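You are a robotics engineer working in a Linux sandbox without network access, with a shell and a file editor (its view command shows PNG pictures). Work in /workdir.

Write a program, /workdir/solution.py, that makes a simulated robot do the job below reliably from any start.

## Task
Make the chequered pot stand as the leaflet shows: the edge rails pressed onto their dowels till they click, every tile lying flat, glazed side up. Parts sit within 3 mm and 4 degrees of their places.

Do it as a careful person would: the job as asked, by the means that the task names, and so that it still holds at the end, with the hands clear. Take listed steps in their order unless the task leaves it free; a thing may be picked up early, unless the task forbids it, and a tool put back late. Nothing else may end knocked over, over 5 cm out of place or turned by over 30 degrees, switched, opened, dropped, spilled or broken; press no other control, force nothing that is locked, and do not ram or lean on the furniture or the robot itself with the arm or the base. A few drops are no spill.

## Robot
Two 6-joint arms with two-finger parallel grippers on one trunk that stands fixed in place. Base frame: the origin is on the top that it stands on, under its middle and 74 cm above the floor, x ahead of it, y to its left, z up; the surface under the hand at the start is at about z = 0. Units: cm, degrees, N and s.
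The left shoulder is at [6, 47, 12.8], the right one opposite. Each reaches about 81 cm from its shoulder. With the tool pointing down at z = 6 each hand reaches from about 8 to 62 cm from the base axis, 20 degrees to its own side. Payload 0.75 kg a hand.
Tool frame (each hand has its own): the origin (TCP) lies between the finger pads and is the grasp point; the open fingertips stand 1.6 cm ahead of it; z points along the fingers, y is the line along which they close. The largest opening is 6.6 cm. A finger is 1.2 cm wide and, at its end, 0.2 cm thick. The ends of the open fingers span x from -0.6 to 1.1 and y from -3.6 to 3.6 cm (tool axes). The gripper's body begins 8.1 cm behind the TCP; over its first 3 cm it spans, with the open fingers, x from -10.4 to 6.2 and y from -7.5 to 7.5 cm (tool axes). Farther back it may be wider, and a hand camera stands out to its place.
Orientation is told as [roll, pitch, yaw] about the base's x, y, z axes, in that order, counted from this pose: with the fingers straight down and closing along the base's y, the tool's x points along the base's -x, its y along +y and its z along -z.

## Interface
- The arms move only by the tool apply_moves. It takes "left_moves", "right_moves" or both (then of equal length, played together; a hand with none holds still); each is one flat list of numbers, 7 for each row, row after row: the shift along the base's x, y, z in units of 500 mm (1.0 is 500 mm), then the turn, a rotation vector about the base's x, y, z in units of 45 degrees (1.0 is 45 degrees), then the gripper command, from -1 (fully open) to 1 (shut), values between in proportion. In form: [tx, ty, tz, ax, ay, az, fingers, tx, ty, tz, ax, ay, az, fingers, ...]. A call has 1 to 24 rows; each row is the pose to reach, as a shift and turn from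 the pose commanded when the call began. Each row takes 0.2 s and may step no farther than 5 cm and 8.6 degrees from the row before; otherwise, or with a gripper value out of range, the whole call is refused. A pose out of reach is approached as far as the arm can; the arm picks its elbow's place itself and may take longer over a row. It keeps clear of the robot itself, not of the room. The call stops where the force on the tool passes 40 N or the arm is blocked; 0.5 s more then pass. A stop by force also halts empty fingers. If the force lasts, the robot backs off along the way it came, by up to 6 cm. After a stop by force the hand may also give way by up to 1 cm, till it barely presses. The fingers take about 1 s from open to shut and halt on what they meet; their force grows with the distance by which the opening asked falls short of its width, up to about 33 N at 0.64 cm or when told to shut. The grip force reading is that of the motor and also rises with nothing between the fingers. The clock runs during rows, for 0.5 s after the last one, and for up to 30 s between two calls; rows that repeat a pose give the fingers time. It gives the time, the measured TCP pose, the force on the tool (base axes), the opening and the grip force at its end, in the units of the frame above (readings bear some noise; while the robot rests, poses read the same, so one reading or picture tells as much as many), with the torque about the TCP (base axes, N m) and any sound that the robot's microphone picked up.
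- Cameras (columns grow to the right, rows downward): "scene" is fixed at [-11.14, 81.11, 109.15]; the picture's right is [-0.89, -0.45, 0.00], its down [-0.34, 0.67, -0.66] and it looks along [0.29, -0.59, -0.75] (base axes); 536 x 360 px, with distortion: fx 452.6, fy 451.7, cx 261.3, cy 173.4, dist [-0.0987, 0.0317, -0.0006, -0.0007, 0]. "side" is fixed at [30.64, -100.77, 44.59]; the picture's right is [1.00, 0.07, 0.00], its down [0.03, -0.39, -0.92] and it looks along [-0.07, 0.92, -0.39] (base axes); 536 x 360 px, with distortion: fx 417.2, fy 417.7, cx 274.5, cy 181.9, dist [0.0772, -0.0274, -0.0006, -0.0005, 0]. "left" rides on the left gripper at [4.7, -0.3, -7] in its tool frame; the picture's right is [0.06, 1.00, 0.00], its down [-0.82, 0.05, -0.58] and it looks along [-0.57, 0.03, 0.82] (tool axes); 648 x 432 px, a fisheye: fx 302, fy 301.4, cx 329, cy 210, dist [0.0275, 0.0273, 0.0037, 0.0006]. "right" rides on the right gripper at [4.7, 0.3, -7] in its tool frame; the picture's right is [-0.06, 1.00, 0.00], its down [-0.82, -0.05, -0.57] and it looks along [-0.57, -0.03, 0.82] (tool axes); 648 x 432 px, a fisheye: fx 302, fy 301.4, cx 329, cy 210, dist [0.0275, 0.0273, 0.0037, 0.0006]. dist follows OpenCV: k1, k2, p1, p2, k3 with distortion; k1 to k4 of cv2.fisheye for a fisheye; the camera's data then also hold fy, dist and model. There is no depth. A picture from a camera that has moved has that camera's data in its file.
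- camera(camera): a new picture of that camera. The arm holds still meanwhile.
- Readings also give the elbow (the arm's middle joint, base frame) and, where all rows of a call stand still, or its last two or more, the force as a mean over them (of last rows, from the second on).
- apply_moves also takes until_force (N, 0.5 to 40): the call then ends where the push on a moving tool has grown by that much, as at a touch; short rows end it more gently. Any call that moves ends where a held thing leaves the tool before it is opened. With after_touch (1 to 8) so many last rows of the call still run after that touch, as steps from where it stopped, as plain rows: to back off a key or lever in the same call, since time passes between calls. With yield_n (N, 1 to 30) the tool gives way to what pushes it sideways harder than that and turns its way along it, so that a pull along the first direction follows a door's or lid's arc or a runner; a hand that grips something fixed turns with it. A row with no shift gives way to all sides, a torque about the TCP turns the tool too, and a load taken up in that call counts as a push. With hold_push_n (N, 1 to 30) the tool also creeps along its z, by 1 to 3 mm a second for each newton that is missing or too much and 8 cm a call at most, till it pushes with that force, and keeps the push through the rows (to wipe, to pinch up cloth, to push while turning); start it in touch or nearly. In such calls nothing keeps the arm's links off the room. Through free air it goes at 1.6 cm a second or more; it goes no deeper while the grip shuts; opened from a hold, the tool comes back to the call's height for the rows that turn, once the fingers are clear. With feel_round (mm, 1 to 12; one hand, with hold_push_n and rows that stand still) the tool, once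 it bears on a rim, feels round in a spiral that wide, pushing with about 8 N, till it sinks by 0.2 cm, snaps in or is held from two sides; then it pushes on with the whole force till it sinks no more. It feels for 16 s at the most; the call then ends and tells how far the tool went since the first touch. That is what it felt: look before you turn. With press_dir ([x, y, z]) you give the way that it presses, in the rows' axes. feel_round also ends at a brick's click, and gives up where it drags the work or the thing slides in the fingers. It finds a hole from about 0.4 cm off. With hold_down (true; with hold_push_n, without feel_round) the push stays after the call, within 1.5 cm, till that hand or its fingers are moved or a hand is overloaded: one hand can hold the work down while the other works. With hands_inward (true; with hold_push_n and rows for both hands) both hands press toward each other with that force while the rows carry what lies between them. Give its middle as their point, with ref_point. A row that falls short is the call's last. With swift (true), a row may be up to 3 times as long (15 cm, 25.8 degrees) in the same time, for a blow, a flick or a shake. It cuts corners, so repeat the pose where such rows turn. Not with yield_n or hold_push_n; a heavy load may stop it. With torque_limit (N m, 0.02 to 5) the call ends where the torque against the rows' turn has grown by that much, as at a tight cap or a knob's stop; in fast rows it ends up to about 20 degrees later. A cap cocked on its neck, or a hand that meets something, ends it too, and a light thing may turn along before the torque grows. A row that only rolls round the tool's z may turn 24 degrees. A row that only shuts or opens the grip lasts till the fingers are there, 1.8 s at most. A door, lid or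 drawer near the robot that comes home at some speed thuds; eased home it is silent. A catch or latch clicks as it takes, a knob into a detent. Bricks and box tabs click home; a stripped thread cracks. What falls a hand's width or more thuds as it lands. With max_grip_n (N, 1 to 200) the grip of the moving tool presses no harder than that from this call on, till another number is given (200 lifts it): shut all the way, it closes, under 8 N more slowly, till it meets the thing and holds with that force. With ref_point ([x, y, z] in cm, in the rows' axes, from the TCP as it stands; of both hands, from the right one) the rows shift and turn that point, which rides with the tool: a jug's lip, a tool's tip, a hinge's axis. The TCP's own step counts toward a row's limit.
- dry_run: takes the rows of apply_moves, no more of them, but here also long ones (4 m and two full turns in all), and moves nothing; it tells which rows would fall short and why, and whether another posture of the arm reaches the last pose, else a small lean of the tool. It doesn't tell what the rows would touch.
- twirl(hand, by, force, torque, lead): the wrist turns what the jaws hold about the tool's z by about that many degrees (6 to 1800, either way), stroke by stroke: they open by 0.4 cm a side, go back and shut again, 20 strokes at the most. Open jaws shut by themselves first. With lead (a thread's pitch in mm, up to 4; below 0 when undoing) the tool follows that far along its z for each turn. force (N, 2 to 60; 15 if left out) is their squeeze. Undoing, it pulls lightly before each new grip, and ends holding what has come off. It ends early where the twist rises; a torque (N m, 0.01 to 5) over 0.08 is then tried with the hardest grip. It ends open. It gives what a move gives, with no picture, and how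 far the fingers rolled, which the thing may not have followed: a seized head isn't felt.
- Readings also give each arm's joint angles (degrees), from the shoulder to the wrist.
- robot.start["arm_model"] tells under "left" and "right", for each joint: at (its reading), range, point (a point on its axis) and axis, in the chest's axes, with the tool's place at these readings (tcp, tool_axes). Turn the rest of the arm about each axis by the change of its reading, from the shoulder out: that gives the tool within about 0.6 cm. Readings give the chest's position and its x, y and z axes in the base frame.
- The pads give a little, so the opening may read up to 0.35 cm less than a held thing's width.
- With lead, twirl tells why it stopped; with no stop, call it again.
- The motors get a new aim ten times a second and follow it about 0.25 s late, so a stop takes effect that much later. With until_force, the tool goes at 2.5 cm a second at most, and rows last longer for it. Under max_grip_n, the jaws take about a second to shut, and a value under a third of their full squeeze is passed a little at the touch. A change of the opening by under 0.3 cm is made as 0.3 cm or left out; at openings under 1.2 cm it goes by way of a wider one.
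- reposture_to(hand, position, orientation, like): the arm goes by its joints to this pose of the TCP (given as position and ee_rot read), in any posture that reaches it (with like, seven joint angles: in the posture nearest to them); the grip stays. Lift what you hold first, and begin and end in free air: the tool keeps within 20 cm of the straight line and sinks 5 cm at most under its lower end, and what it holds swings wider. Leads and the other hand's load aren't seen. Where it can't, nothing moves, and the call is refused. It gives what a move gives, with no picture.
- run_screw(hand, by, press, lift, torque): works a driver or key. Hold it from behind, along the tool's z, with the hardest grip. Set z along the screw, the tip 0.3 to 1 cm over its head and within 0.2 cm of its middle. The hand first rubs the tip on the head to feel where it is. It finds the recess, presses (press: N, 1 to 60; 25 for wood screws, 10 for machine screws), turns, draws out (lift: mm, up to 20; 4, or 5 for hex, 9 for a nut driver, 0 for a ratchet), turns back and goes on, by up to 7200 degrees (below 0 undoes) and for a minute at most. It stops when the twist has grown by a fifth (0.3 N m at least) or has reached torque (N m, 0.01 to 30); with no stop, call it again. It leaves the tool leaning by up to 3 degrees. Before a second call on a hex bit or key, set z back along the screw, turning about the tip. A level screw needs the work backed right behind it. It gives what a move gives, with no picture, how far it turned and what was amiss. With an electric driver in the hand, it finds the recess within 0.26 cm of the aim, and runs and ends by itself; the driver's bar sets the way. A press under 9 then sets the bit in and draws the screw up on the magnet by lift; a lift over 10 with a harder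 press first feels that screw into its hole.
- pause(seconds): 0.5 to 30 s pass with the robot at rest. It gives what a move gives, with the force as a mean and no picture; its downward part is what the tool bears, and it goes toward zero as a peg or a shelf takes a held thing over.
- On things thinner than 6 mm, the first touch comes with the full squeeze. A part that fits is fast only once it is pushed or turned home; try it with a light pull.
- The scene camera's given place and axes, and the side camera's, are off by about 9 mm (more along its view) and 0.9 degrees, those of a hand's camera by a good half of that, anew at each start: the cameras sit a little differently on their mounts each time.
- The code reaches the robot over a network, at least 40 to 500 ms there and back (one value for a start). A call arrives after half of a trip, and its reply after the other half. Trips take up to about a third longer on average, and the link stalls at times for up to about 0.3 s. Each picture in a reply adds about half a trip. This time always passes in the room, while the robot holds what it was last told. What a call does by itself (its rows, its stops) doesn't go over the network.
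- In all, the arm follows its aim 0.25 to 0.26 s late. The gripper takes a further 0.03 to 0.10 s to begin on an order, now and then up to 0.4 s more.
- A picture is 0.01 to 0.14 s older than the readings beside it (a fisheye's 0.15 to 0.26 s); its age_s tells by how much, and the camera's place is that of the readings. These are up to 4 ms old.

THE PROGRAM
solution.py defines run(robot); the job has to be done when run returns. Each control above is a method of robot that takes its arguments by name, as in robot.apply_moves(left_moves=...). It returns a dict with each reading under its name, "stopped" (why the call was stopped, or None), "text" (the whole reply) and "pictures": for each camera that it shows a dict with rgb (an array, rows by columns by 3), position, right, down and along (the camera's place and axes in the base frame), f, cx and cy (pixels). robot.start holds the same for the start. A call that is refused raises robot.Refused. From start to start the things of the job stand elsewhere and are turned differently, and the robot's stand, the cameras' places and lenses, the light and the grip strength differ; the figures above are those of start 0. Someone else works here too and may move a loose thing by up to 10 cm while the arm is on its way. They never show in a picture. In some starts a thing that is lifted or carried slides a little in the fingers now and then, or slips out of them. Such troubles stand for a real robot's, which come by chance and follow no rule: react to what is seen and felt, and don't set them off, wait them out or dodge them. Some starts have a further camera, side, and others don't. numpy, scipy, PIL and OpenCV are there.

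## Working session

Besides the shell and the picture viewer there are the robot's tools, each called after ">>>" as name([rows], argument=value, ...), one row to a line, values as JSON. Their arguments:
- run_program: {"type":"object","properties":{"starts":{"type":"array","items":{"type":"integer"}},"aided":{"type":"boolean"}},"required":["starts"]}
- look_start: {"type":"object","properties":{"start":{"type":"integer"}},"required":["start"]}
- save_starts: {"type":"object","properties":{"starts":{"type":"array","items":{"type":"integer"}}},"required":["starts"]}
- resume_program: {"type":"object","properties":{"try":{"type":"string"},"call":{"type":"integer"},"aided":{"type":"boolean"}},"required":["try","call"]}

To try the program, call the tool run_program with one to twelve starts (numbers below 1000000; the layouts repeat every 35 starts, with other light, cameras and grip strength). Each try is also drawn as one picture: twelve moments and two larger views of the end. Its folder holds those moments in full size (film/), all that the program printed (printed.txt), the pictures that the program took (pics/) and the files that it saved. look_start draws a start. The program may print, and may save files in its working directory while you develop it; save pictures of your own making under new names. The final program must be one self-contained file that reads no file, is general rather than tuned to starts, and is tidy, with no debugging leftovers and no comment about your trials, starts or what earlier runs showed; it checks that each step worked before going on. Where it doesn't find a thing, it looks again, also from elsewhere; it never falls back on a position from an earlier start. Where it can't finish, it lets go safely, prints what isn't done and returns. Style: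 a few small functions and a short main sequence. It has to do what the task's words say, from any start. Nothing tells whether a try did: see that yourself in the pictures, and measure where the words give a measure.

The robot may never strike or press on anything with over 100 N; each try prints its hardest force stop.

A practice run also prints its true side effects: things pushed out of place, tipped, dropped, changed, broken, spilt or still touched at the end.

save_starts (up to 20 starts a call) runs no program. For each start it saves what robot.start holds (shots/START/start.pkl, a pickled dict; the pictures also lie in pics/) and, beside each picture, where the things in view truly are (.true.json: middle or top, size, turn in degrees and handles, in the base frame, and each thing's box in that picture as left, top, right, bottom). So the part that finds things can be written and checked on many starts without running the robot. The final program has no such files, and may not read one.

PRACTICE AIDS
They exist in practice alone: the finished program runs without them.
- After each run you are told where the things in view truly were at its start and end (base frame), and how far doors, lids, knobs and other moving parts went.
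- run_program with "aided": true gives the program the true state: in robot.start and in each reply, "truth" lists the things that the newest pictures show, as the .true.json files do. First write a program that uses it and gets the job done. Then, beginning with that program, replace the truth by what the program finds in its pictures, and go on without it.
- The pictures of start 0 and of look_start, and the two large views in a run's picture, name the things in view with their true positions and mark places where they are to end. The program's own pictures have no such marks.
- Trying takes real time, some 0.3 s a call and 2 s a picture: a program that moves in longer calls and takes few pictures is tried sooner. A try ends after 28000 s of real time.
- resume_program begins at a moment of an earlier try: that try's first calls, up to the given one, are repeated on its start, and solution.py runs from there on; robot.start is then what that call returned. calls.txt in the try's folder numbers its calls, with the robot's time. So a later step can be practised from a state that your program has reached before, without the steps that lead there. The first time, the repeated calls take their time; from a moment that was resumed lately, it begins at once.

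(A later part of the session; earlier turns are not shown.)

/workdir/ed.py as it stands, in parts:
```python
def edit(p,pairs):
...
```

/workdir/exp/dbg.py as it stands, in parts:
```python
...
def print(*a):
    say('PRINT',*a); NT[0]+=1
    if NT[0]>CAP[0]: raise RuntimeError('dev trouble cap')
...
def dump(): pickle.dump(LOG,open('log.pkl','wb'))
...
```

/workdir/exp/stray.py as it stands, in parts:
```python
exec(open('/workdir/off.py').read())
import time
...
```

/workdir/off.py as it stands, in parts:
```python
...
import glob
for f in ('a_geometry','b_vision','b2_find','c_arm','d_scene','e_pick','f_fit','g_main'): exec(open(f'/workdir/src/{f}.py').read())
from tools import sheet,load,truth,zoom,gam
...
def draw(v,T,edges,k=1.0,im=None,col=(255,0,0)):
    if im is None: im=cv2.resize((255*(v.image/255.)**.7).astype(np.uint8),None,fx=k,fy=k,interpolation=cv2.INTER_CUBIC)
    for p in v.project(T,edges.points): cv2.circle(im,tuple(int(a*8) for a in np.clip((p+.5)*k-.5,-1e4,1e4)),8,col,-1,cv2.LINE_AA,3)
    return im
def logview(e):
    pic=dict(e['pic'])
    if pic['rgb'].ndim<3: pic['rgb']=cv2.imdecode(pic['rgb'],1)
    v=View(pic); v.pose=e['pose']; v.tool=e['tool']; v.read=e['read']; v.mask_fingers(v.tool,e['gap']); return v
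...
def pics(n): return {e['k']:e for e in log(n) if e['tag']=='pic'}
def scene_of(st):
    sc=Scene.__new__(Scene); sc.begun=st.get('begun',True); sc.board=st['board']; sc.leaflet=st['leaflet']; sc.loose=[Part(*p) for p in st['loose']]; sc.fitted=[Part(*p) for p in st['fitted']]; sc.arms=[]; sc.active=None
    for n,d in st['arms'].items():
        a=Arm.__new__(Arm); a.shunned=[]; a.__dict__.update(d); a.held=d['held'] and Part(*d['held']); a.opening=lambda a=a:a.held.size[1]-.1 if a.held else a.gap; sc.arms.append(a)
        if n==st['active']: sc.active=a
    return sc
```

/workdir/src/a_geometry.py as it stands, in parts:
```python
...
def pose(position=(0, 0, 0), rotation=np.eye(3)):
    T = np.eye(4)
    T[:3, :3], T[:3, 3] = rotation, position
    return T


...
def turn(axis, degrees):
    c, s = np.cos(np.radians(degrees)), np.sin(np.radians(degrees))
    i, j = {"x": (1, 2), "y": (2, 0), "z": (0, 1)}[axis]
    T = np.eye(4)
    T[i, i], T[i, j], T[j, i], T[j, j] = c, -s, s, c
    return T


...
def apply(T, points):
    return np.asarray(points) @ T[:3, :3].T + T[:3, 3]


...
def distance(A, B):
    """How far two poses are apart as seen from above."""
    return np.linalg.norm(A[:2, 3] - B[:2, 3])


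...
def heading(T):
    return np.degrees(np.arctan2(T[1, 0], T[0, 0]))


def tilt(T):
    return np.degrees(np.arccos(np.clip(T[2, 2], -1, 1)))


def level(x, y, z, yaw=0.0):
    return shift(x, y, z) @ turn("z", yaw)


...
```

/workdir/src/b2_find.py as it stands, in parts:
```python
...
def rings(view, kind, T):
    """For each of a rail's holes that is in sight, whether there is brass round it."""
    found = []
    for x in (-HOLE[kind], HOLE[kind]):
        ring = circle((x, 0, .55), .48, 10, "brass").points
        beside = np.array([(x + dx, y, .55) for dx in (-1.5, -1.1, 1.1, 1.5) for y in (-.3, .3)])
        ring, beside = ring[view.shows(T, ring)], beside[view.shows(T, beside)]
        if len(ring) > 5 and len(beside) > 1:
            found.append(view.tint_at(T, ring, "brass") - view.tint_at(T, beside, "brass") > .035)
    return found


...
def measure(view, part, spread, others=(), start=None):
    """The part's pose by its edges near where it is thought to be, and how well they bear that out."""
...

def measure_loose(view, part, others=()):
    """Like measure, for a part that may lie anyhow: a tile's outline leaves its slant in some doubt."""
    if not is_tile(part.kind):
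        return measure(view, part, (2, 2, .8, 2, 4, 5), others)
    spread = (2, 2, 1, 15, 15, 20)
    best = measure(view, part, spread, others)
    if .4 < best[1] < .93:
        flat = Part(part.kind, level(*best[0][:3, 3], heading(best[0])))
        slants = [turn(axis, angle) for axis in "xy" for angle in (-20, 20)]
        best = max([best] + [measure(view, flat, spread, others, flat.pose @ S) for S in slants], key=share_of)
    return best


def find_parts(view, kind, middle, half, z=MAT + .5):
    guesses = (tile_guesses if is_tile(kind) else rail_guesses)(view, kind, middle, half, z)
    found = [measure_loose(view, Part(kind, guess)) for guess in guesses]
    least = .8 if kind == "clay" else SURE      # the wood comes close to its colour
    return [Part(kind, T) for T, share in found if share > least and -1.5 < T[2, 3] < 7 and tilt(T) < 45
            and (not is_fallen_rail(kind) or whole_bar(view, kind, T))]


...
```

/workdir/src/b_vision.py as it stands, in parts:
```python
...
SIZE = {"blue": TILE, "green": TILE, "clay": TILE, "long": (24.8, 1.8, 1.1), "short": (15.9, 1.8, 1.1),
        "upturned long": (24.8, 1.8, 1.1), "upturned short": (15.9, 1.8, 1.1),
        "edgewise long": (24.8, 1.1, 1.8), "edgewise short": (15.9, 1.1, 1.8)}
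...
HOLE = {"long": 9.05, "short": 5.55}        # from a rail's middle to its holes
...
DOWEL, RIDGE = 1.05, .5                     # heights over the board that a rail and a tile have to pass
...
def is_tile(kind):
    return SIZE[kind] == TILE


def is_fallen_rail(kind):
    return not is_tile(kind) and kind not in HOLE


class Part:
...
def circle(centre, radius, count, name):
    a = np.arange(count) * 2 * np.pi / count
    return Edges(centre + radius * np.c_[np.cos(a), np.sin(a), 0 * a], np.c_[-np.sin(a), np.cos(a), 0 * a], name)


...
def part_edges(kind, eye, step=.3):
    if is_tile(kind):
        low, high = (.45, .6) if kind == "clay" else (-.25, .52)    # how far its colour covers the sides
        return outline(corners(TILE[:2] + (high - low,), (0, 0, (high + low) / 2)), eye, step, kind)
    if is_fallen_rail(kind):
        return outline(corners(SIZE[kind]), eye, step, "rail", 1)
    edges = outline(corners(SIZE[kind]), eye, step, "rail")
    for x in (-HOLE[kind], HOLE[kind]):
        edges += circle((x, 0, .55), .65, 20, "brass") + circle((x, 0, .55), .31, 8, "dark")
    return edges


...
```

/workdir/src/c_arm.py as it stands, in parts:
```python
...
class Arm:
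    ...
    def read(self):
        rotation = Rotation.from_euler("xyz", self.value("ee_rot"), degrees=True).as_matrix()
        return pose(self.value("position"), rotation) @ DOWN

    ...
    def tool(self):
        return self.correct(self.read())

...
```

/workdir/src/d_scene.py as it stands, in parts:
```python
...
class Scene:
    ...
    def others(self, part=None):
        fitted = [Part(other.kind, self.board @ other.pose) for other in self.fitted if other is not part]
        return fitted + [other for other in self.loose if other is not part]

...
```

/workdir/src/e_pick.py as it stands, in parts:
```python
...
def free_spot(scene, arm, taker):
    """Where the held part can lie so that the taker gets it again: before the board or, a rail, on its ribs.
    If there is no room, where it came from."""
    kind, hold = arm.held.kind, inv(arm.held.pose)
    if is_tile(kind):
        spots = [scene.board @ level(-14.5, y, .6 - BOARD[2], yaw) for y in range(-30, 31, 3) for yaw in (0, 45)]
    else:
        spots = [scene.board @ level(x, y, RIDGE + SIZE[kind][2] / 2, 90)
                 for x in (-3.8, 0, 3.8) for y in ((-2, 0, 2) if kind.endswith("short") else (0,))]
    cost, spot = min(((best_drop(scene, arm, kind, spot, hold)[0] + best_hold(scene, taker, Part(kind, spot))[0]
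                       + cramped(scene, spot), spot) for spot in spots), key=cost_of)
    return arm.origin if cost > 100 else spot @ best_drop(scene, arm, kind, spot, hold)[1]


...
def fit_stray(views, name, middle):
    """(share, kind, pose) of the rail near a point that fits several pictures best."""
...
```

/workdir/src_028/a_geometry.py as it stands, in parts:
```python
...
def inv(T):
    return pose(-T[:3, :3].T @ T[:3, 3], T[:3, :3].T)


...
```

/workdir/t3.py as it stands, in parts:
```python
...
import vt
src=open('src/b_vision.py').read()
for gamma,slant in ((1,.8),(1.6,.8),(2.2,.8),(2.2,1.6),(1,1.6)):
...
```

```bash
cd /workdir; cat > /tmp/e.py <<'E'
import sys; sys.path.insert(0,'/workdir')
from ed import edit
edit('b_vision.py',[('circle((x, 0, .55), .65, 20, "brass") + circle((x, 0, .55), .31, 8, "dark")','circle((x, 0, .55), .605, 20, "brass") + circle((x, 0, .55), .3, 8, "dark")')])
edit('b2_find.py',[('circle((x, 0, .55), .48, 10, "brass")','circle((x, 0, .55), .46, 10, "brass")'),
(('def measure_loose(','def find_parts('),'''def measure_loose(view, part, others=()):
    """Like measure, for a part that may lie anyhow: its outline leaves its slant in some doubt."""
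    flat = Part(part.kind, level(*part.pose[:3, 3], heading(part.pose)))
    if not is_tile(part.kind):
        best = measure(view, flat, (2, 2, .4, .7, .7, 5), others)
        slanting = measure(view, part, (2, 2, .8, 6, 5, 5), others) if best[1] < .9 else best
        return slanting if slanting[1] > best[1] + .08 else best
    spread = (2, 2, 1, 15, 15, 20)
    best = measure(view, part, spread, others)
    if .4 < best[1] < .93:
        flat.pose = level(*best[0][:3, 3], heading(best[0]))
        slants = [turn(axis, angle) for axis in "xy" for angle in (-20, 20)]
        best = max([best] + [measure(view, flat, spread, others, flat.pose @ S) for S in slants], key=share_of)
    return best


''')])
E
python3 /tmp/e.py; sed -n 112,135p src/b2_find.py; cat > /tmp/u4.py <<'E'
import sys
src=sys.argv[1]
exec(open('/workdir/off.py').read().replace('/workdir/src/',f'/workdir/{src}/'))
import multiprocessing as mp
cv2.setNumThreads(1)
def work(n):
    out=[]; last=None
    for e in pics(n).values():
        w=e['where']; sc=scene_of(e['scene'])
        if sc.board is None: continue
        if w.endswith('pick_up') and len(sc.fitted)<4 and not e['held']:
            c=[p for p in sc.loose if not is_tile(p.kind)]
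            if not c: continue
            v=logview(e); part=min(c,key=lambda p:distance(p.pose,v.tool))
            if part.kind not in HOLE: continue
            if last and last[0]==e['k']-1 and last[2]>.5: part.pose=last[1]
            T,sh=measure_loose(v,part,sc.others(part)); last=(e['k'],T,sh)
            ts=[t for t in e['truth'] or [] if t['name'].startswith(part.kind)]
            t=min(ts,key=lambda t:np.linalg.norm(T[:3,3]-t['centre'])) if ts else None
            if t: out.append((n,e['k'],part.kind,T[:3,3]-t['centre'],tilt(T),t['tilt'],sh,t['centre'][2],v.tool[2,3]-T[2,3]))
    return out
N=sorted(p.split('/')[-1] for p in glob.glob('/workdir/runs/02[678]_*'))
with mp.Pool(2) as p: R=sum(p.map(work,N,1),[])
pickle.dump(R,open(f'/tmp/u4_{src}.pkl','wb'))
for nm,sel in (('mat',lambda r:r[7]<2 and r[5]<2),('board',lambda r:r[7]>2 and r[5]<2),('tilted',lambda r:r[5]>=2)):
    a=[r for r in R if sel(r) and np.hypot(*r[3][:2])<3]; d=np.array([r[3] for r in a])
    print(nm,len(a),'z err',np.percentile(d[:,2],(0,5,50,95,100)),'tilt err',np.percentile([abs(r[4]-r[5]) for r in a],(50,95,100)),'share',np.percentile([r[6] for r in a],(0,5,25,50)))
if len(sys.argv)>2:
  for r in R:
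    if abs(r[3][2])>.4 or r[6]<.7 or r[5]>=2: print(r[0],r[1],r[2],r[3],round(r[4]),r[5],round(r[6],2),r[7],round(r[8],1))
E
python3 /tmp/u4.py src_028; python3 /tmp/u4.py src v
```

```text
def measure_loose(view, part, others=()):
    """Like measure, for a part that may lie anyhow: its outline leaves its slant in some doubt."""
    flat = Part(part.kind, level(*part.pose[:3, 3], heading(part.pose)))
    if not is_tile(part.kind):
        best = measure(view, flat, (2, 2, .4, .7, .7, 5), others)
        slanting = measure(view, part, (2, 2, .8, 6, 5, 5), others) if best[1] < .9 else best
        return slanting if slanting[1] > best[1] + .08 else best
    spread = (2, 2, 1, 15, 15, 20)
    best = measure(view, part, spread, others)
    if .4 < best[1] < .93:
        flat.pose = level(*best[0][:3, 3], heading(best[0]))
        slants = [turn(axis, angle) for axis in "xy" for angle in (-20, 20)]
        best = max([best] + [measure(view, flat, spread, others, flat.pose @ S) for S in slants], key=share_of)
    return best


def find_parts(view, kind, middle, half, z=MAT + .5):
    guesses = (tile_guesses if is_tile(kind) else rail_guesses)(view, kind, middle, half, z)
    found = [measure_loose(view, Part(kind, guess)) for guess in guesses]
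    least = .8 if kind == "clay" else SURE      # the wood comes close to its colour
    return [Part(kind, T) for T, share in found if share > least and -1.5 < T[2, 3] < 7 and tilt(T) < 45
            and (not is_fallen_rail(kind) or whole_bar(view, kind, T))]
mat 170 z err [-0.32 -0.21  0.01  0.22  0.38] tilt err [0.73 1.45 1.7 ] share [0.   0.91 0.95 0.98]
board 60 z err [-0.23 -0.14  0.09  0.67  1.09] tilt err [0.99 2.7  3.52] share [0.4  0.43 0.66 0.78]
tilted 24 z err [-0.23 -0.08  0.11  1.45  1.49] tilt err [ 2.83 26.51 27.09] share [0.71 0.71 0.77 0.84]
mat 170 z err [-0.32 -0.21 -0.02  0.18  0.37] tilt err [0.2  0.38 0.49] share [0.   0.95 0.98 1.  ]
board 60 z err [-0.23 -0.13 -0.01  0.11  0.44] tilt err [0.13 0.34 0.37] share [0.67 0.7  0.8  0.85]
tilted 24 z err [-1.11 -0.92  0.01  1.17  1.37] tilt err [ 3.8  29.36 29.96] share [0.63 0.64 0.77 0.88]
026_start22 29 long [-6.4  -1.5   0.04] 0 0 0.0 1.8 2.8
026_start23 20 long [ -0.06 -63.14  -0.6 ] 0 0 0.13 1.8 7.6
027_start30 101 short [-0.51 -0.08 -0.12] 0 0 0.0 1.8 3.4
027_start31 25 long [-0.09 -0.2  -0.02] 6 6 0.95 3.0 8.0
027_start31 26 long [-0.11 -0.29 -0.02] 6 6 0.97 3.0 3.3
028_start27 28 long [-0.18 -0.11  0.02] 0 2 0.95 3.4 8.3
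028_start27 29 long [-0.17 -0.14  0.01] 1 2 0.88 3.4 3.1
028_start27 39 long [-0.32  0.19  0.02] 0 4 0.72 4.1 8.1
028_start27 40 long [-0.31  0.19 -0.06] 0 4 0.72 4.1 2.7
028_start27 44 long [-0.13 -0.04 -0.39] 0 7 0.8 4.1 6.8
028_start27 45 long [-0.13 -0.06 -0.34] 0 7 0.78 4.1 3.5
028_start27 59 short [-0.11  0.09  0.1 ] 0 0 0.67 3.8 7.3
028_start29 37 long [0.26 0.19 0.23] 6 5 1.0 2.8 5.6
028_start29 38 long [0.27 0.22 0.16] 6 5 0.99 2.8 2.7
028_start29 42 long [-0.36  0.4   0.24] 0 30 0.64 4.1 7.5
028_start29 43 long [-0.47  0.4   0.22] 0 30 0.63 4.1 4.2
028_start30 80 long [-0.26 -0.03  0.04] 0 0 0.67 3.8 6.1
028_start31 51 long [ 0.3  -0.86 -1.02] 4 21 0.82 3.2 7.4
028_start31 52 long [ 0.37 -1.19 -1.11] 5 21 0.88 3.2 5.6
028_start31 58 long [-0.01 -0.2  -0.27] 0 5 0.94 2.9 7.7
028_start31 59 long [-0.09 -0.04 -0.08] 5 5 1.0 2.9 2.7
028_start31 73 long [ 0.04 -0.35  0.44] 0 0 0.7 3.8 4.3
028_start31 74 long [-0.03 -0.37  0.43] 0 0 0.78 3.8 2.6
028_start32 48 long [0.07 0.66 1.37] 0 26 0.74 4.1 6.5
028_start32 49 long [0.13 0.66 1.15] 0 26 0.69 4.1 3.1
028_start32 52 long [ 0.06 -0.9   1.17] 0 26 0.8 4.1 5.8
028_start32 53 long [ 0.07 -1.1   1.06] 0 26 0.84 4.1 3.4
028_start32 59 long [ 0.02 -0.14 -0.12] 23 26 0.92 4.1 7.3
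028_start32 60 long [-0.01 -0.32 -0.21] 26 26 0.92 4.1 3.7
028_start34 58 long [ 0.87  3.41 -0.55] 0 7 0.0 3.1 6.2
028_start34 64 long [-0.21 -0.03  0.08] 7 7 1.0 3.1 6.1
028_start34 65 long [-0.21  0.02  0.05] 7 7 1.0 3.1 2.5
028_start34 103 short [-0.11 -0.04 -0.01] 0 0 0.7 3.8 6.8
028_start34 115 short [-0.1  -0.05  0.  ] 0 0 0.69 3.8 6.5
```

```bash
cd /workdir; cat > /tmp/e.py <<'E'
import sys; sys.path.insert(0,'/workdir')
from ed import edit
edit('b2_find.py',[
(('def measure_loose(','def find_parts('),'''def measure_loose(view, part, others=()):
    """Like measure, for a part that may lie anyhow: its outline leaves its slant in some doubt."""
    tile = is_tile(part.kind)
    spread = (2, 2, 1, 15, 15, 20) if tile else (2, 2, .8, 12, 5, 5)
    best = measure(view, part, spread, others)
    if best[1] < .4:
        return best
    flat = Part(part.kind, level(*best[0][:3, 3], heading(best[0])))
    if best[1] < .93:
        slants = [turn(axis, angle) for axis in ("xy" if tile else "x") for angle in (-22, 22)]
        best = max([best] + [measure(view, flat, spread, others, flat.pose @ S) for S in slants], key=share_of)
    if tile:
        return best
    flat.pose[2, 3] = part.pose[2, 3]
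    lying = measure(view, flat, (2, 2, .4, .7, .7, 5), others)
    return lying if lying[1] > best[1] - .06 else best


''')])
E
python3 /tmp/e.py; time python3 /tmp/u4.py src v
```

```text
mat 170 z err [-0.32 -0.21 -0.02  0.18  0.37] tilt err [0.2  0.38 0.49] share [0.   0.95 0.98 1.  ]
board 60 z err [-0.17 -0.1  -0.01  0.15  0.48] tilt err [ 0.14  0.45 12.14] share [0.68 0.7  0.81 0.86]
tilted 24 z err [-0.45 -0.27  0.01  1.33  1.48] tilt err [ 1.31 26.18 27.45] share [0.   0.1  0.85 0.94]
026_start22 29 long [-6.39 -1.42  0.02] 0 0 0.0 1.8 2.8
026_start23 20 long [  0.02 -63.31  -0.61] 2 0 0.0 1.8 7.6
027_start30 101 short [-0.51 -0.08 -0.12] 0 0 0.0 1.8 3.4
027_start31 25 long [-0.09 -0.2  -0.02] 6 6 0.95 3.0 8.0
027_start31 26 long [-0.11 -0.28 -0.01] 6 6 0.97 3.0 3.3
028_start27 28 long [-0.18 -0.11  0.02] 0 2 0.95 3.4 8.3
028_start27 29 long [-0.17 -0.14  0.01] 1 2 0.88 3.4 3.1
028_start27 39 long [-0.32  0.19  0.02] 0 4 0.72 4.1 8.1
028_start27 40 long [-0.32  0.2  -0.05] 0 4 0.72 4.1 2.7
028_start27 44 long [-0.21 -0.18  0.46] 5 7 0.91 4.1 6.0
028_start27 45 long [-0.22 -0.05  0.2 ] 7 7 0.9 4.1 3.0
028_start29 37 long [0.25 0.19 0.23] 6 5 1.0 2.8 5.6
028_start29 38 long [0.27 0.22 0.17] 6 5 0.99 2.8 2.7
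028_start29 42 long [0.07 1.17 1.48] 3 30 0.0 4.1 6.2
028_start29 43 long [0.04 1.05 1.14] 4 30 0.0 4.1 3.3
028_start30 48 long [-0.46  0.13  0.48] 2 0 0.82 3.8 2.7
028_start30 80 long [-0.26 -0.03  0.04] 0 0 0.68 3.8 6.1
028_start31 51 long [-0.03 -0.35 -0.26] 22 21 0.98 3.2 6.6
028_start31 52 long [-0.05 -0.43 -0.19] 22 21 0.97 3.2 4.7
028_start31 58 long [-0.01 -0.2  -0.27] 0 5 0.94 2.9 7.7
028_start31 59 long [-0.09 -0.04 -0.08] 5 5 1.0 2.9 2.7
028_start31 73 long [ 0.04 -0.35  0.44] 0 0 0.7 3.8 4.3
028_start31 74 long [-0.03 -0.37  0.43] 0 0 0.78 3.8 2.6
028_start32 48 long [0.07 0.66 1.37] 0 26 0.74 4.1 6.5
028_start32 49 long [0.13 0.66 1.15] 0 26 0.69 4.1 3.1
028_start32 52 long [-0.08 -0.07 -0.01] 25 26 0.98 4.1 7.0
028_start32 53 long [-0.09  0.   -0.16] 27 26 1.0 4.1 4.7
028_start32 59 long [-0.03 -0.32 -0.45] 27 26 0.94 4.1 7.7
028_start32 60 long [-0.03 -0.34 -0.27] 27 26 0.91 4.1 3.8
028_start34 58 long [ 0.98  3.71 -0.35] 8 7 0.0 3.1 6.0
028_start34 64 long [-0.21 -0.03  0.09] 7 7 1.0 3.1 6.1
028_start34 65 long [-0.21  0.02  0.05] 7 7 1.0 3.1 2.5
028_start34 103 short [-0.11 -0.04 -0.01] 0 0 0.7 3.8 6.8
028_start34 115 short [-0.1  -0.05  0.  ] 0 0 0.69 3.8 6.5
real	0m16.581s
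user	0m28.773s
sys	0m0.328s
```

```bash
cd /workdir; cat > /tmp/e.py <<'E'
import sys; sys.path.insert(0,'/workdir')
from ed import edit
edit('e_pick.py',[('''        spots = [scene.board @ level(x, y, RIDGE + SIZE[kind][2] / 2, 90)
                 for x in (-3.8, 0, 3.8) for y in ((-2, 0, 2) if kind.endswith("short") else (0,))]
''','''        xs, ys = ((-5, -2.6, 0, 2.6, 5), (-2, 0, 2)) if kind.endswith("short") else ((-2.6, 0, 2.6), (0,))
        spots = [scene.board @ level(x, y, RIDGE + SIZE[kind][2] / 2, 90) for x in xs for y in ys]
''')])
E
python3 /tmp/e.py; cat /tmp/t18.py; cat exp/stray.py; for s in 27 29 30 31 32 34; do echo == $s; grep -E 'STUDY|DROPPED' runs/028_start$s/out.txt | sed 's/np.float64//g' | cut -c1-250; done
```

```text
exec(open('/workdir/exp/stray.py').read())
import multiprocessing as mp
cv2.setNumThreads(1)
J=[]
for n in sys.argv[1:]:
    S=[e for e in pics(n).values() if e['where'].endswith('study')]
    J+=[(n,S[i:i+3]) for i in range(0,len(S)-2,3)]
def work(a):
    n,S=a; sc=scene_of(S[0]['scene']); part=[p for p in sc.loose if is_fallen_rail(p.kind)][0]
    t0=time.time(); vs=[logview(S[i]) for i in ((1,0,2) if n<'028' else (0,1,2))]; sh,k,T=fit_stray(vs,part.kind.split()[-1],part.pose[:2,3])
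    tr=min(true_rails(S[1]),key=lambda t:distance(t[1],part.pose))
    return f"{n} {S[0]['call']} lead {part.kind} {part.pose[:3,3]} -> {sh:.2f} {k} {T is not None and (T[:3,3],round(heading(T)),round(tilt(T)))} | true {tr[0]} {tr[1][:3,3]} {heading(tr[1]):.0f} {tr[2]} t={time.time()-t0:.0f}"
with mp.Pool(2) as p: print('\n'.join(p.map(work,J,1)).replace('array',''))
exec(open('/workdir/off.py').read())
import time
def data(names):
    for n in names:
        for e in pics(n).values():
            w=e['where']
            if e['scene']['begun'] and not e['held'] and (w.endswith('search') or w.endswith('recover') or w.endswith('right_rail') or w.endswith('study')):
                yield n,e
def true_rails(e):
    out=[]
    for t in e['truth'] or []:
        k=t['name'].split()[0]
        if k in HOLE: out.append((k,level(*t['centre'],t['yaw']+(90 if k=='short' else 0)),t['tilt']))
    return out
def match(kind,T,e):
    for i,(k,R,ti) in enumerate(true_rails(e)):
        d=inv(R)@T
        if k==kind and abs(d[0,3])<3 and abs(d[1,3])<3 and abs(d[1,0])<.15: return i
NAMES=['027_start27','027_start29','027_start30','027_start31']
== 27
[57 128.4] DROPPED long [-3.24 20.32  6.74] 30
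[69 151.6]   STUDY upturned long -> long [ 32.94  25.25   3.44  -1.62   2.01 101.4 ] heading 101 [('l', 33.2, 25.2, 3.4, 101.0, 2)]
[119 249.0] DROPPED long [-2.6   1.69  6.31] 28
[136 284.1] DROPPED long [-6.2   5.68  6.91] 40
== 29
[56 132.1] DROPPED long [-2.27 15.01  7.05] 45
[67 155.5]   STUDY edgewise long -> edgewise long [ 34.1   12.98   3.85  -3.06   2.87 116.33] heading 116 [('l', 35.4, 10.1, 3.9, -63.0, 91)]
[97 231.3] DROPPED long [ 1.97 21.03  7.55] -28
[145 341.8] DROPPED long [-7.16 -9.12  7.4 ] 44
== 30
[56 120.0] DROPPED long [-2.76 23.19  5.75] 46
[65 138.4]   STUDY upturned long -> upturned long [ 31.12  16.64   2.99  -2.23   4.98 115.83] heading 116 [('l', 31.4, 17.0, 3.0, -64.0, 176)]
[105 239.1]   STUDY upturned long -> upturned long [41.77  8.71  3.31 -6.91  4.93 68.8 ] heading 69 [('l', 42.0, 8.7, 3.3, 69.0, 172)]
[149 355.1]   STUDY upturned long -> upturned long [ 26.7  -11.62   3.58  -1.88  -7.49  48.46] heading 49 [('l', 27.3, -11.1, 3.5, -131.0, 171)]
[196 468.2] DROPPED long [-6.28  8.76  7.63] -36
[209 494.6]   STUDY edgewise long -> edgewise long [28.22  3.91  4.31 -5.52 -8.92 66.43] heading 67 [('l', 28.6, 4.4, 4.1, 67.0, 100)]
[242 579.5] DROPPED long [-11.54  19.57   6.12] 46
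[256 609.1]   STUDY upturned long -> long [25.6  13.78  1.9  -1.78 -0.54 78.88] heading 79 [('l', 36.5, -3.9, 3.8, -102.0, 0)]
== 31
[110 258.8] DROPPED long [-9.85 18.53  6.71] 37
[122 288.0]   STUDY upturned long -> upturned long [ 28.7   21.49   3.53  -6.45   1.8  108.16] heading 108 [('l', 27.7, 24.5, 3.3, 108.0, 35), ('l', 28.0, 5.2, 3.4, -91.0, 0)]
[142 340.2]   STUDY upturned long -> edgewise long [26.48 30.11  2.73 24.67 43.47 97.83] heading 106 [('l', 28.1, 24.7, 3.2, 106.0, 22), ('l', 28.0, 5.2, 3.4, -91.0, 0)]
[185 439.5]   STUDY upturned long -> long [28.84 24.77  2.94 -4.73  3.18 98.87] heading 99 [('l', 28.8, 24.9, 2.9, 99.0, 5), ('l', 28.0, 5.2, 3.4, -91.0, 0)]
[197 472.4] DROPPED long [-6.84 23.62  5.62] 33
[209 502.7]   STUDY upturned long -> upturned long [28.92 31.22  2.9  22.46 36.45 99.02] heading 105 [('l', 29.8, 28.2, 3.0, 104.0, 32), ('l', 27.9, 5.2, 3.4, -91.0, 0)]
[385 894.9]   STUDY upturned short -> upturned short [27.29  9.65  3.71 -9.87 -9.26 91.79] heading 92 [('l', 45.1, 6.0, 3.4, 92.0, 0), ('l', 27.3, 5.4, 3.4, -88.0, 0), ('s', 32.4, 7.4, 3.8, 2.0, 0), ('s', 36.6, -5.8, 3.4, 92.0, 0)]
[415 968.9]   STUDY upturned short -> edgewise short [ 27.47   4.2    3.77 -29.7  -30.65  88.31] heading 92 [('l', 45.1, 6.0, 3.4, 92.0, 0), ('l', 27.3, 5.4, 3.4, -88.0, 0), ('s', 32.4, 7.4, 3.8, 2.0, 0), ('s', 36.6, -5.8, 3.4, 92.0, 0)]
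[453 1077.2]   STUDY upturned short -> upturned short [27.44  4.82  3.8  -8.08 -8.67 91.69] heading 92 [('l', 45.1, 6.0, 3.4, 92.0, 0), ('l', 27.3, 5.4, 3.4, -88.0, 0), ('s', 32.4, 7.4, 3.8, 2.0, 0), ('s', 36.6, -5.8, 3.4, 92.0, 0)]
== 32
[56 120.3] DROPPED long [-1.39  8.5   7.4 ] 25
[68 143.6]   STUDY edgewise long -> edgewise long [37.09  1.97  4.33 -0.99 -0.3  53.04] heading 53 [('l', 37.3, 2.3, 4.1, -128.0, 90)]
[111 241.8] DROPPED long [-1.11  7.6   5.84] 36
[131 284.2] DROPPED long [-5.44 10.26  5.4 ] 29
[173 376.5]   STUDY upturned long -> long [32.31  5.37  4.22 12.25 13.96 89.54] heading 90 [('l', 32.3, 5.6, 4.1, 90.0, 26), ('l', 36.9, -4.7, 3.8, 74.0, 180)]
[267 609.2]   STUDY upturned long -> upturned long [36.97 -4.82  3.68 -2.41 -1.95 75.2 ] heading 75 [('l', 45.9, -5.0, 3.4, 90.0, 0), ('l', 36.9, -4.6, 3.8, 74.0, 180)]
== 34
[58 126.7] DROPPED long [1.08 8.16 7.83] -31
[76 167.7] DROPPED long [-10.55  -1.9    7.06] 42
[138 295.1]   STUDY edgewise long -> edgewise long [23.64  2.58  2.27 -0.41  0.03 95.92] heading 96 [('l', 28.1, 5.2, 3.4, -90.0, 0), ('l', 23.6, 2.8, 2.1, 96.0, 90)]
[168 360.3] DROPPED long [-1.72 16.48  6.69] 42
[180 383.9]   STUDY upturned long -> long [36.56 24.55  2.69 -6.16  3.98 71.95] heading 72 [('l', 28.1, 5.2, 3.4, -90.0, 0), ('l', 35.5, 21.0, 3.1, 72.0, 7)]
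[195 422.7]   STUDY upturned long -> long [35.35 20.88  3.12 -5.29  4.46 71.93] heading 72 [('l', 28.1, 5.2, 3.4, -90.0, 0), ('l', 35.5, 21.0, 3.1, 72.0, 7)]
```

```bash
cd /workdir; cat > /tmp/u5.py <<'E'
exec(open('/workdir/exp/stray.py').read())
ims=[]
for n,c in (('028_start29',67),('028_start31',122),('028_start31',142),('028_start34',180)):
    S=[e for e in pics(n).values() if e['where'].endswith('study') and c-12<e['call']<=c][-3:]
    sc=scene_of(S[0]['scene']); part=[p for p in sc.loose if is_fallen_rail(p.kind)][0]
    vs=[logview(e) for e in S]; sh,k,T=fit_stray(vs,part.kind.split()[-1],part.pose[:2,3])
    print(n,c,part.kind,part.pose[:3,3],sh,k,T[:3,3])
    ims.append(np.hstack([draw(v,T,part_edges(k,apply(inv(T),v.pose[:3,3]),.6)) for v in vs]))
cv2.imwrite('/workdir/v/a.png',np.vstack(ims)[...,::-1])
E
python3 /tmp/u5.py
```

```text
028_start29 67 edgewise long [34.93 11.29  4.09] 0.5457219848769831 edgewise long [34.1  12.98  3.85]
028_start31 122 upturned long [29.09 20.32  3.88] 0.5854292829831441 upturned long [28.7  21.49  3.53]
028_start31 142 upturned long [27.77 25.2   4.6 ] 0.7229027311007181 edgewise long [26.48 30.11  2.73]
028_start34 180 upturned long [35.2  20.62  3.28] 0.6092395291228137 long [36.56 24.55  2.69]
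```

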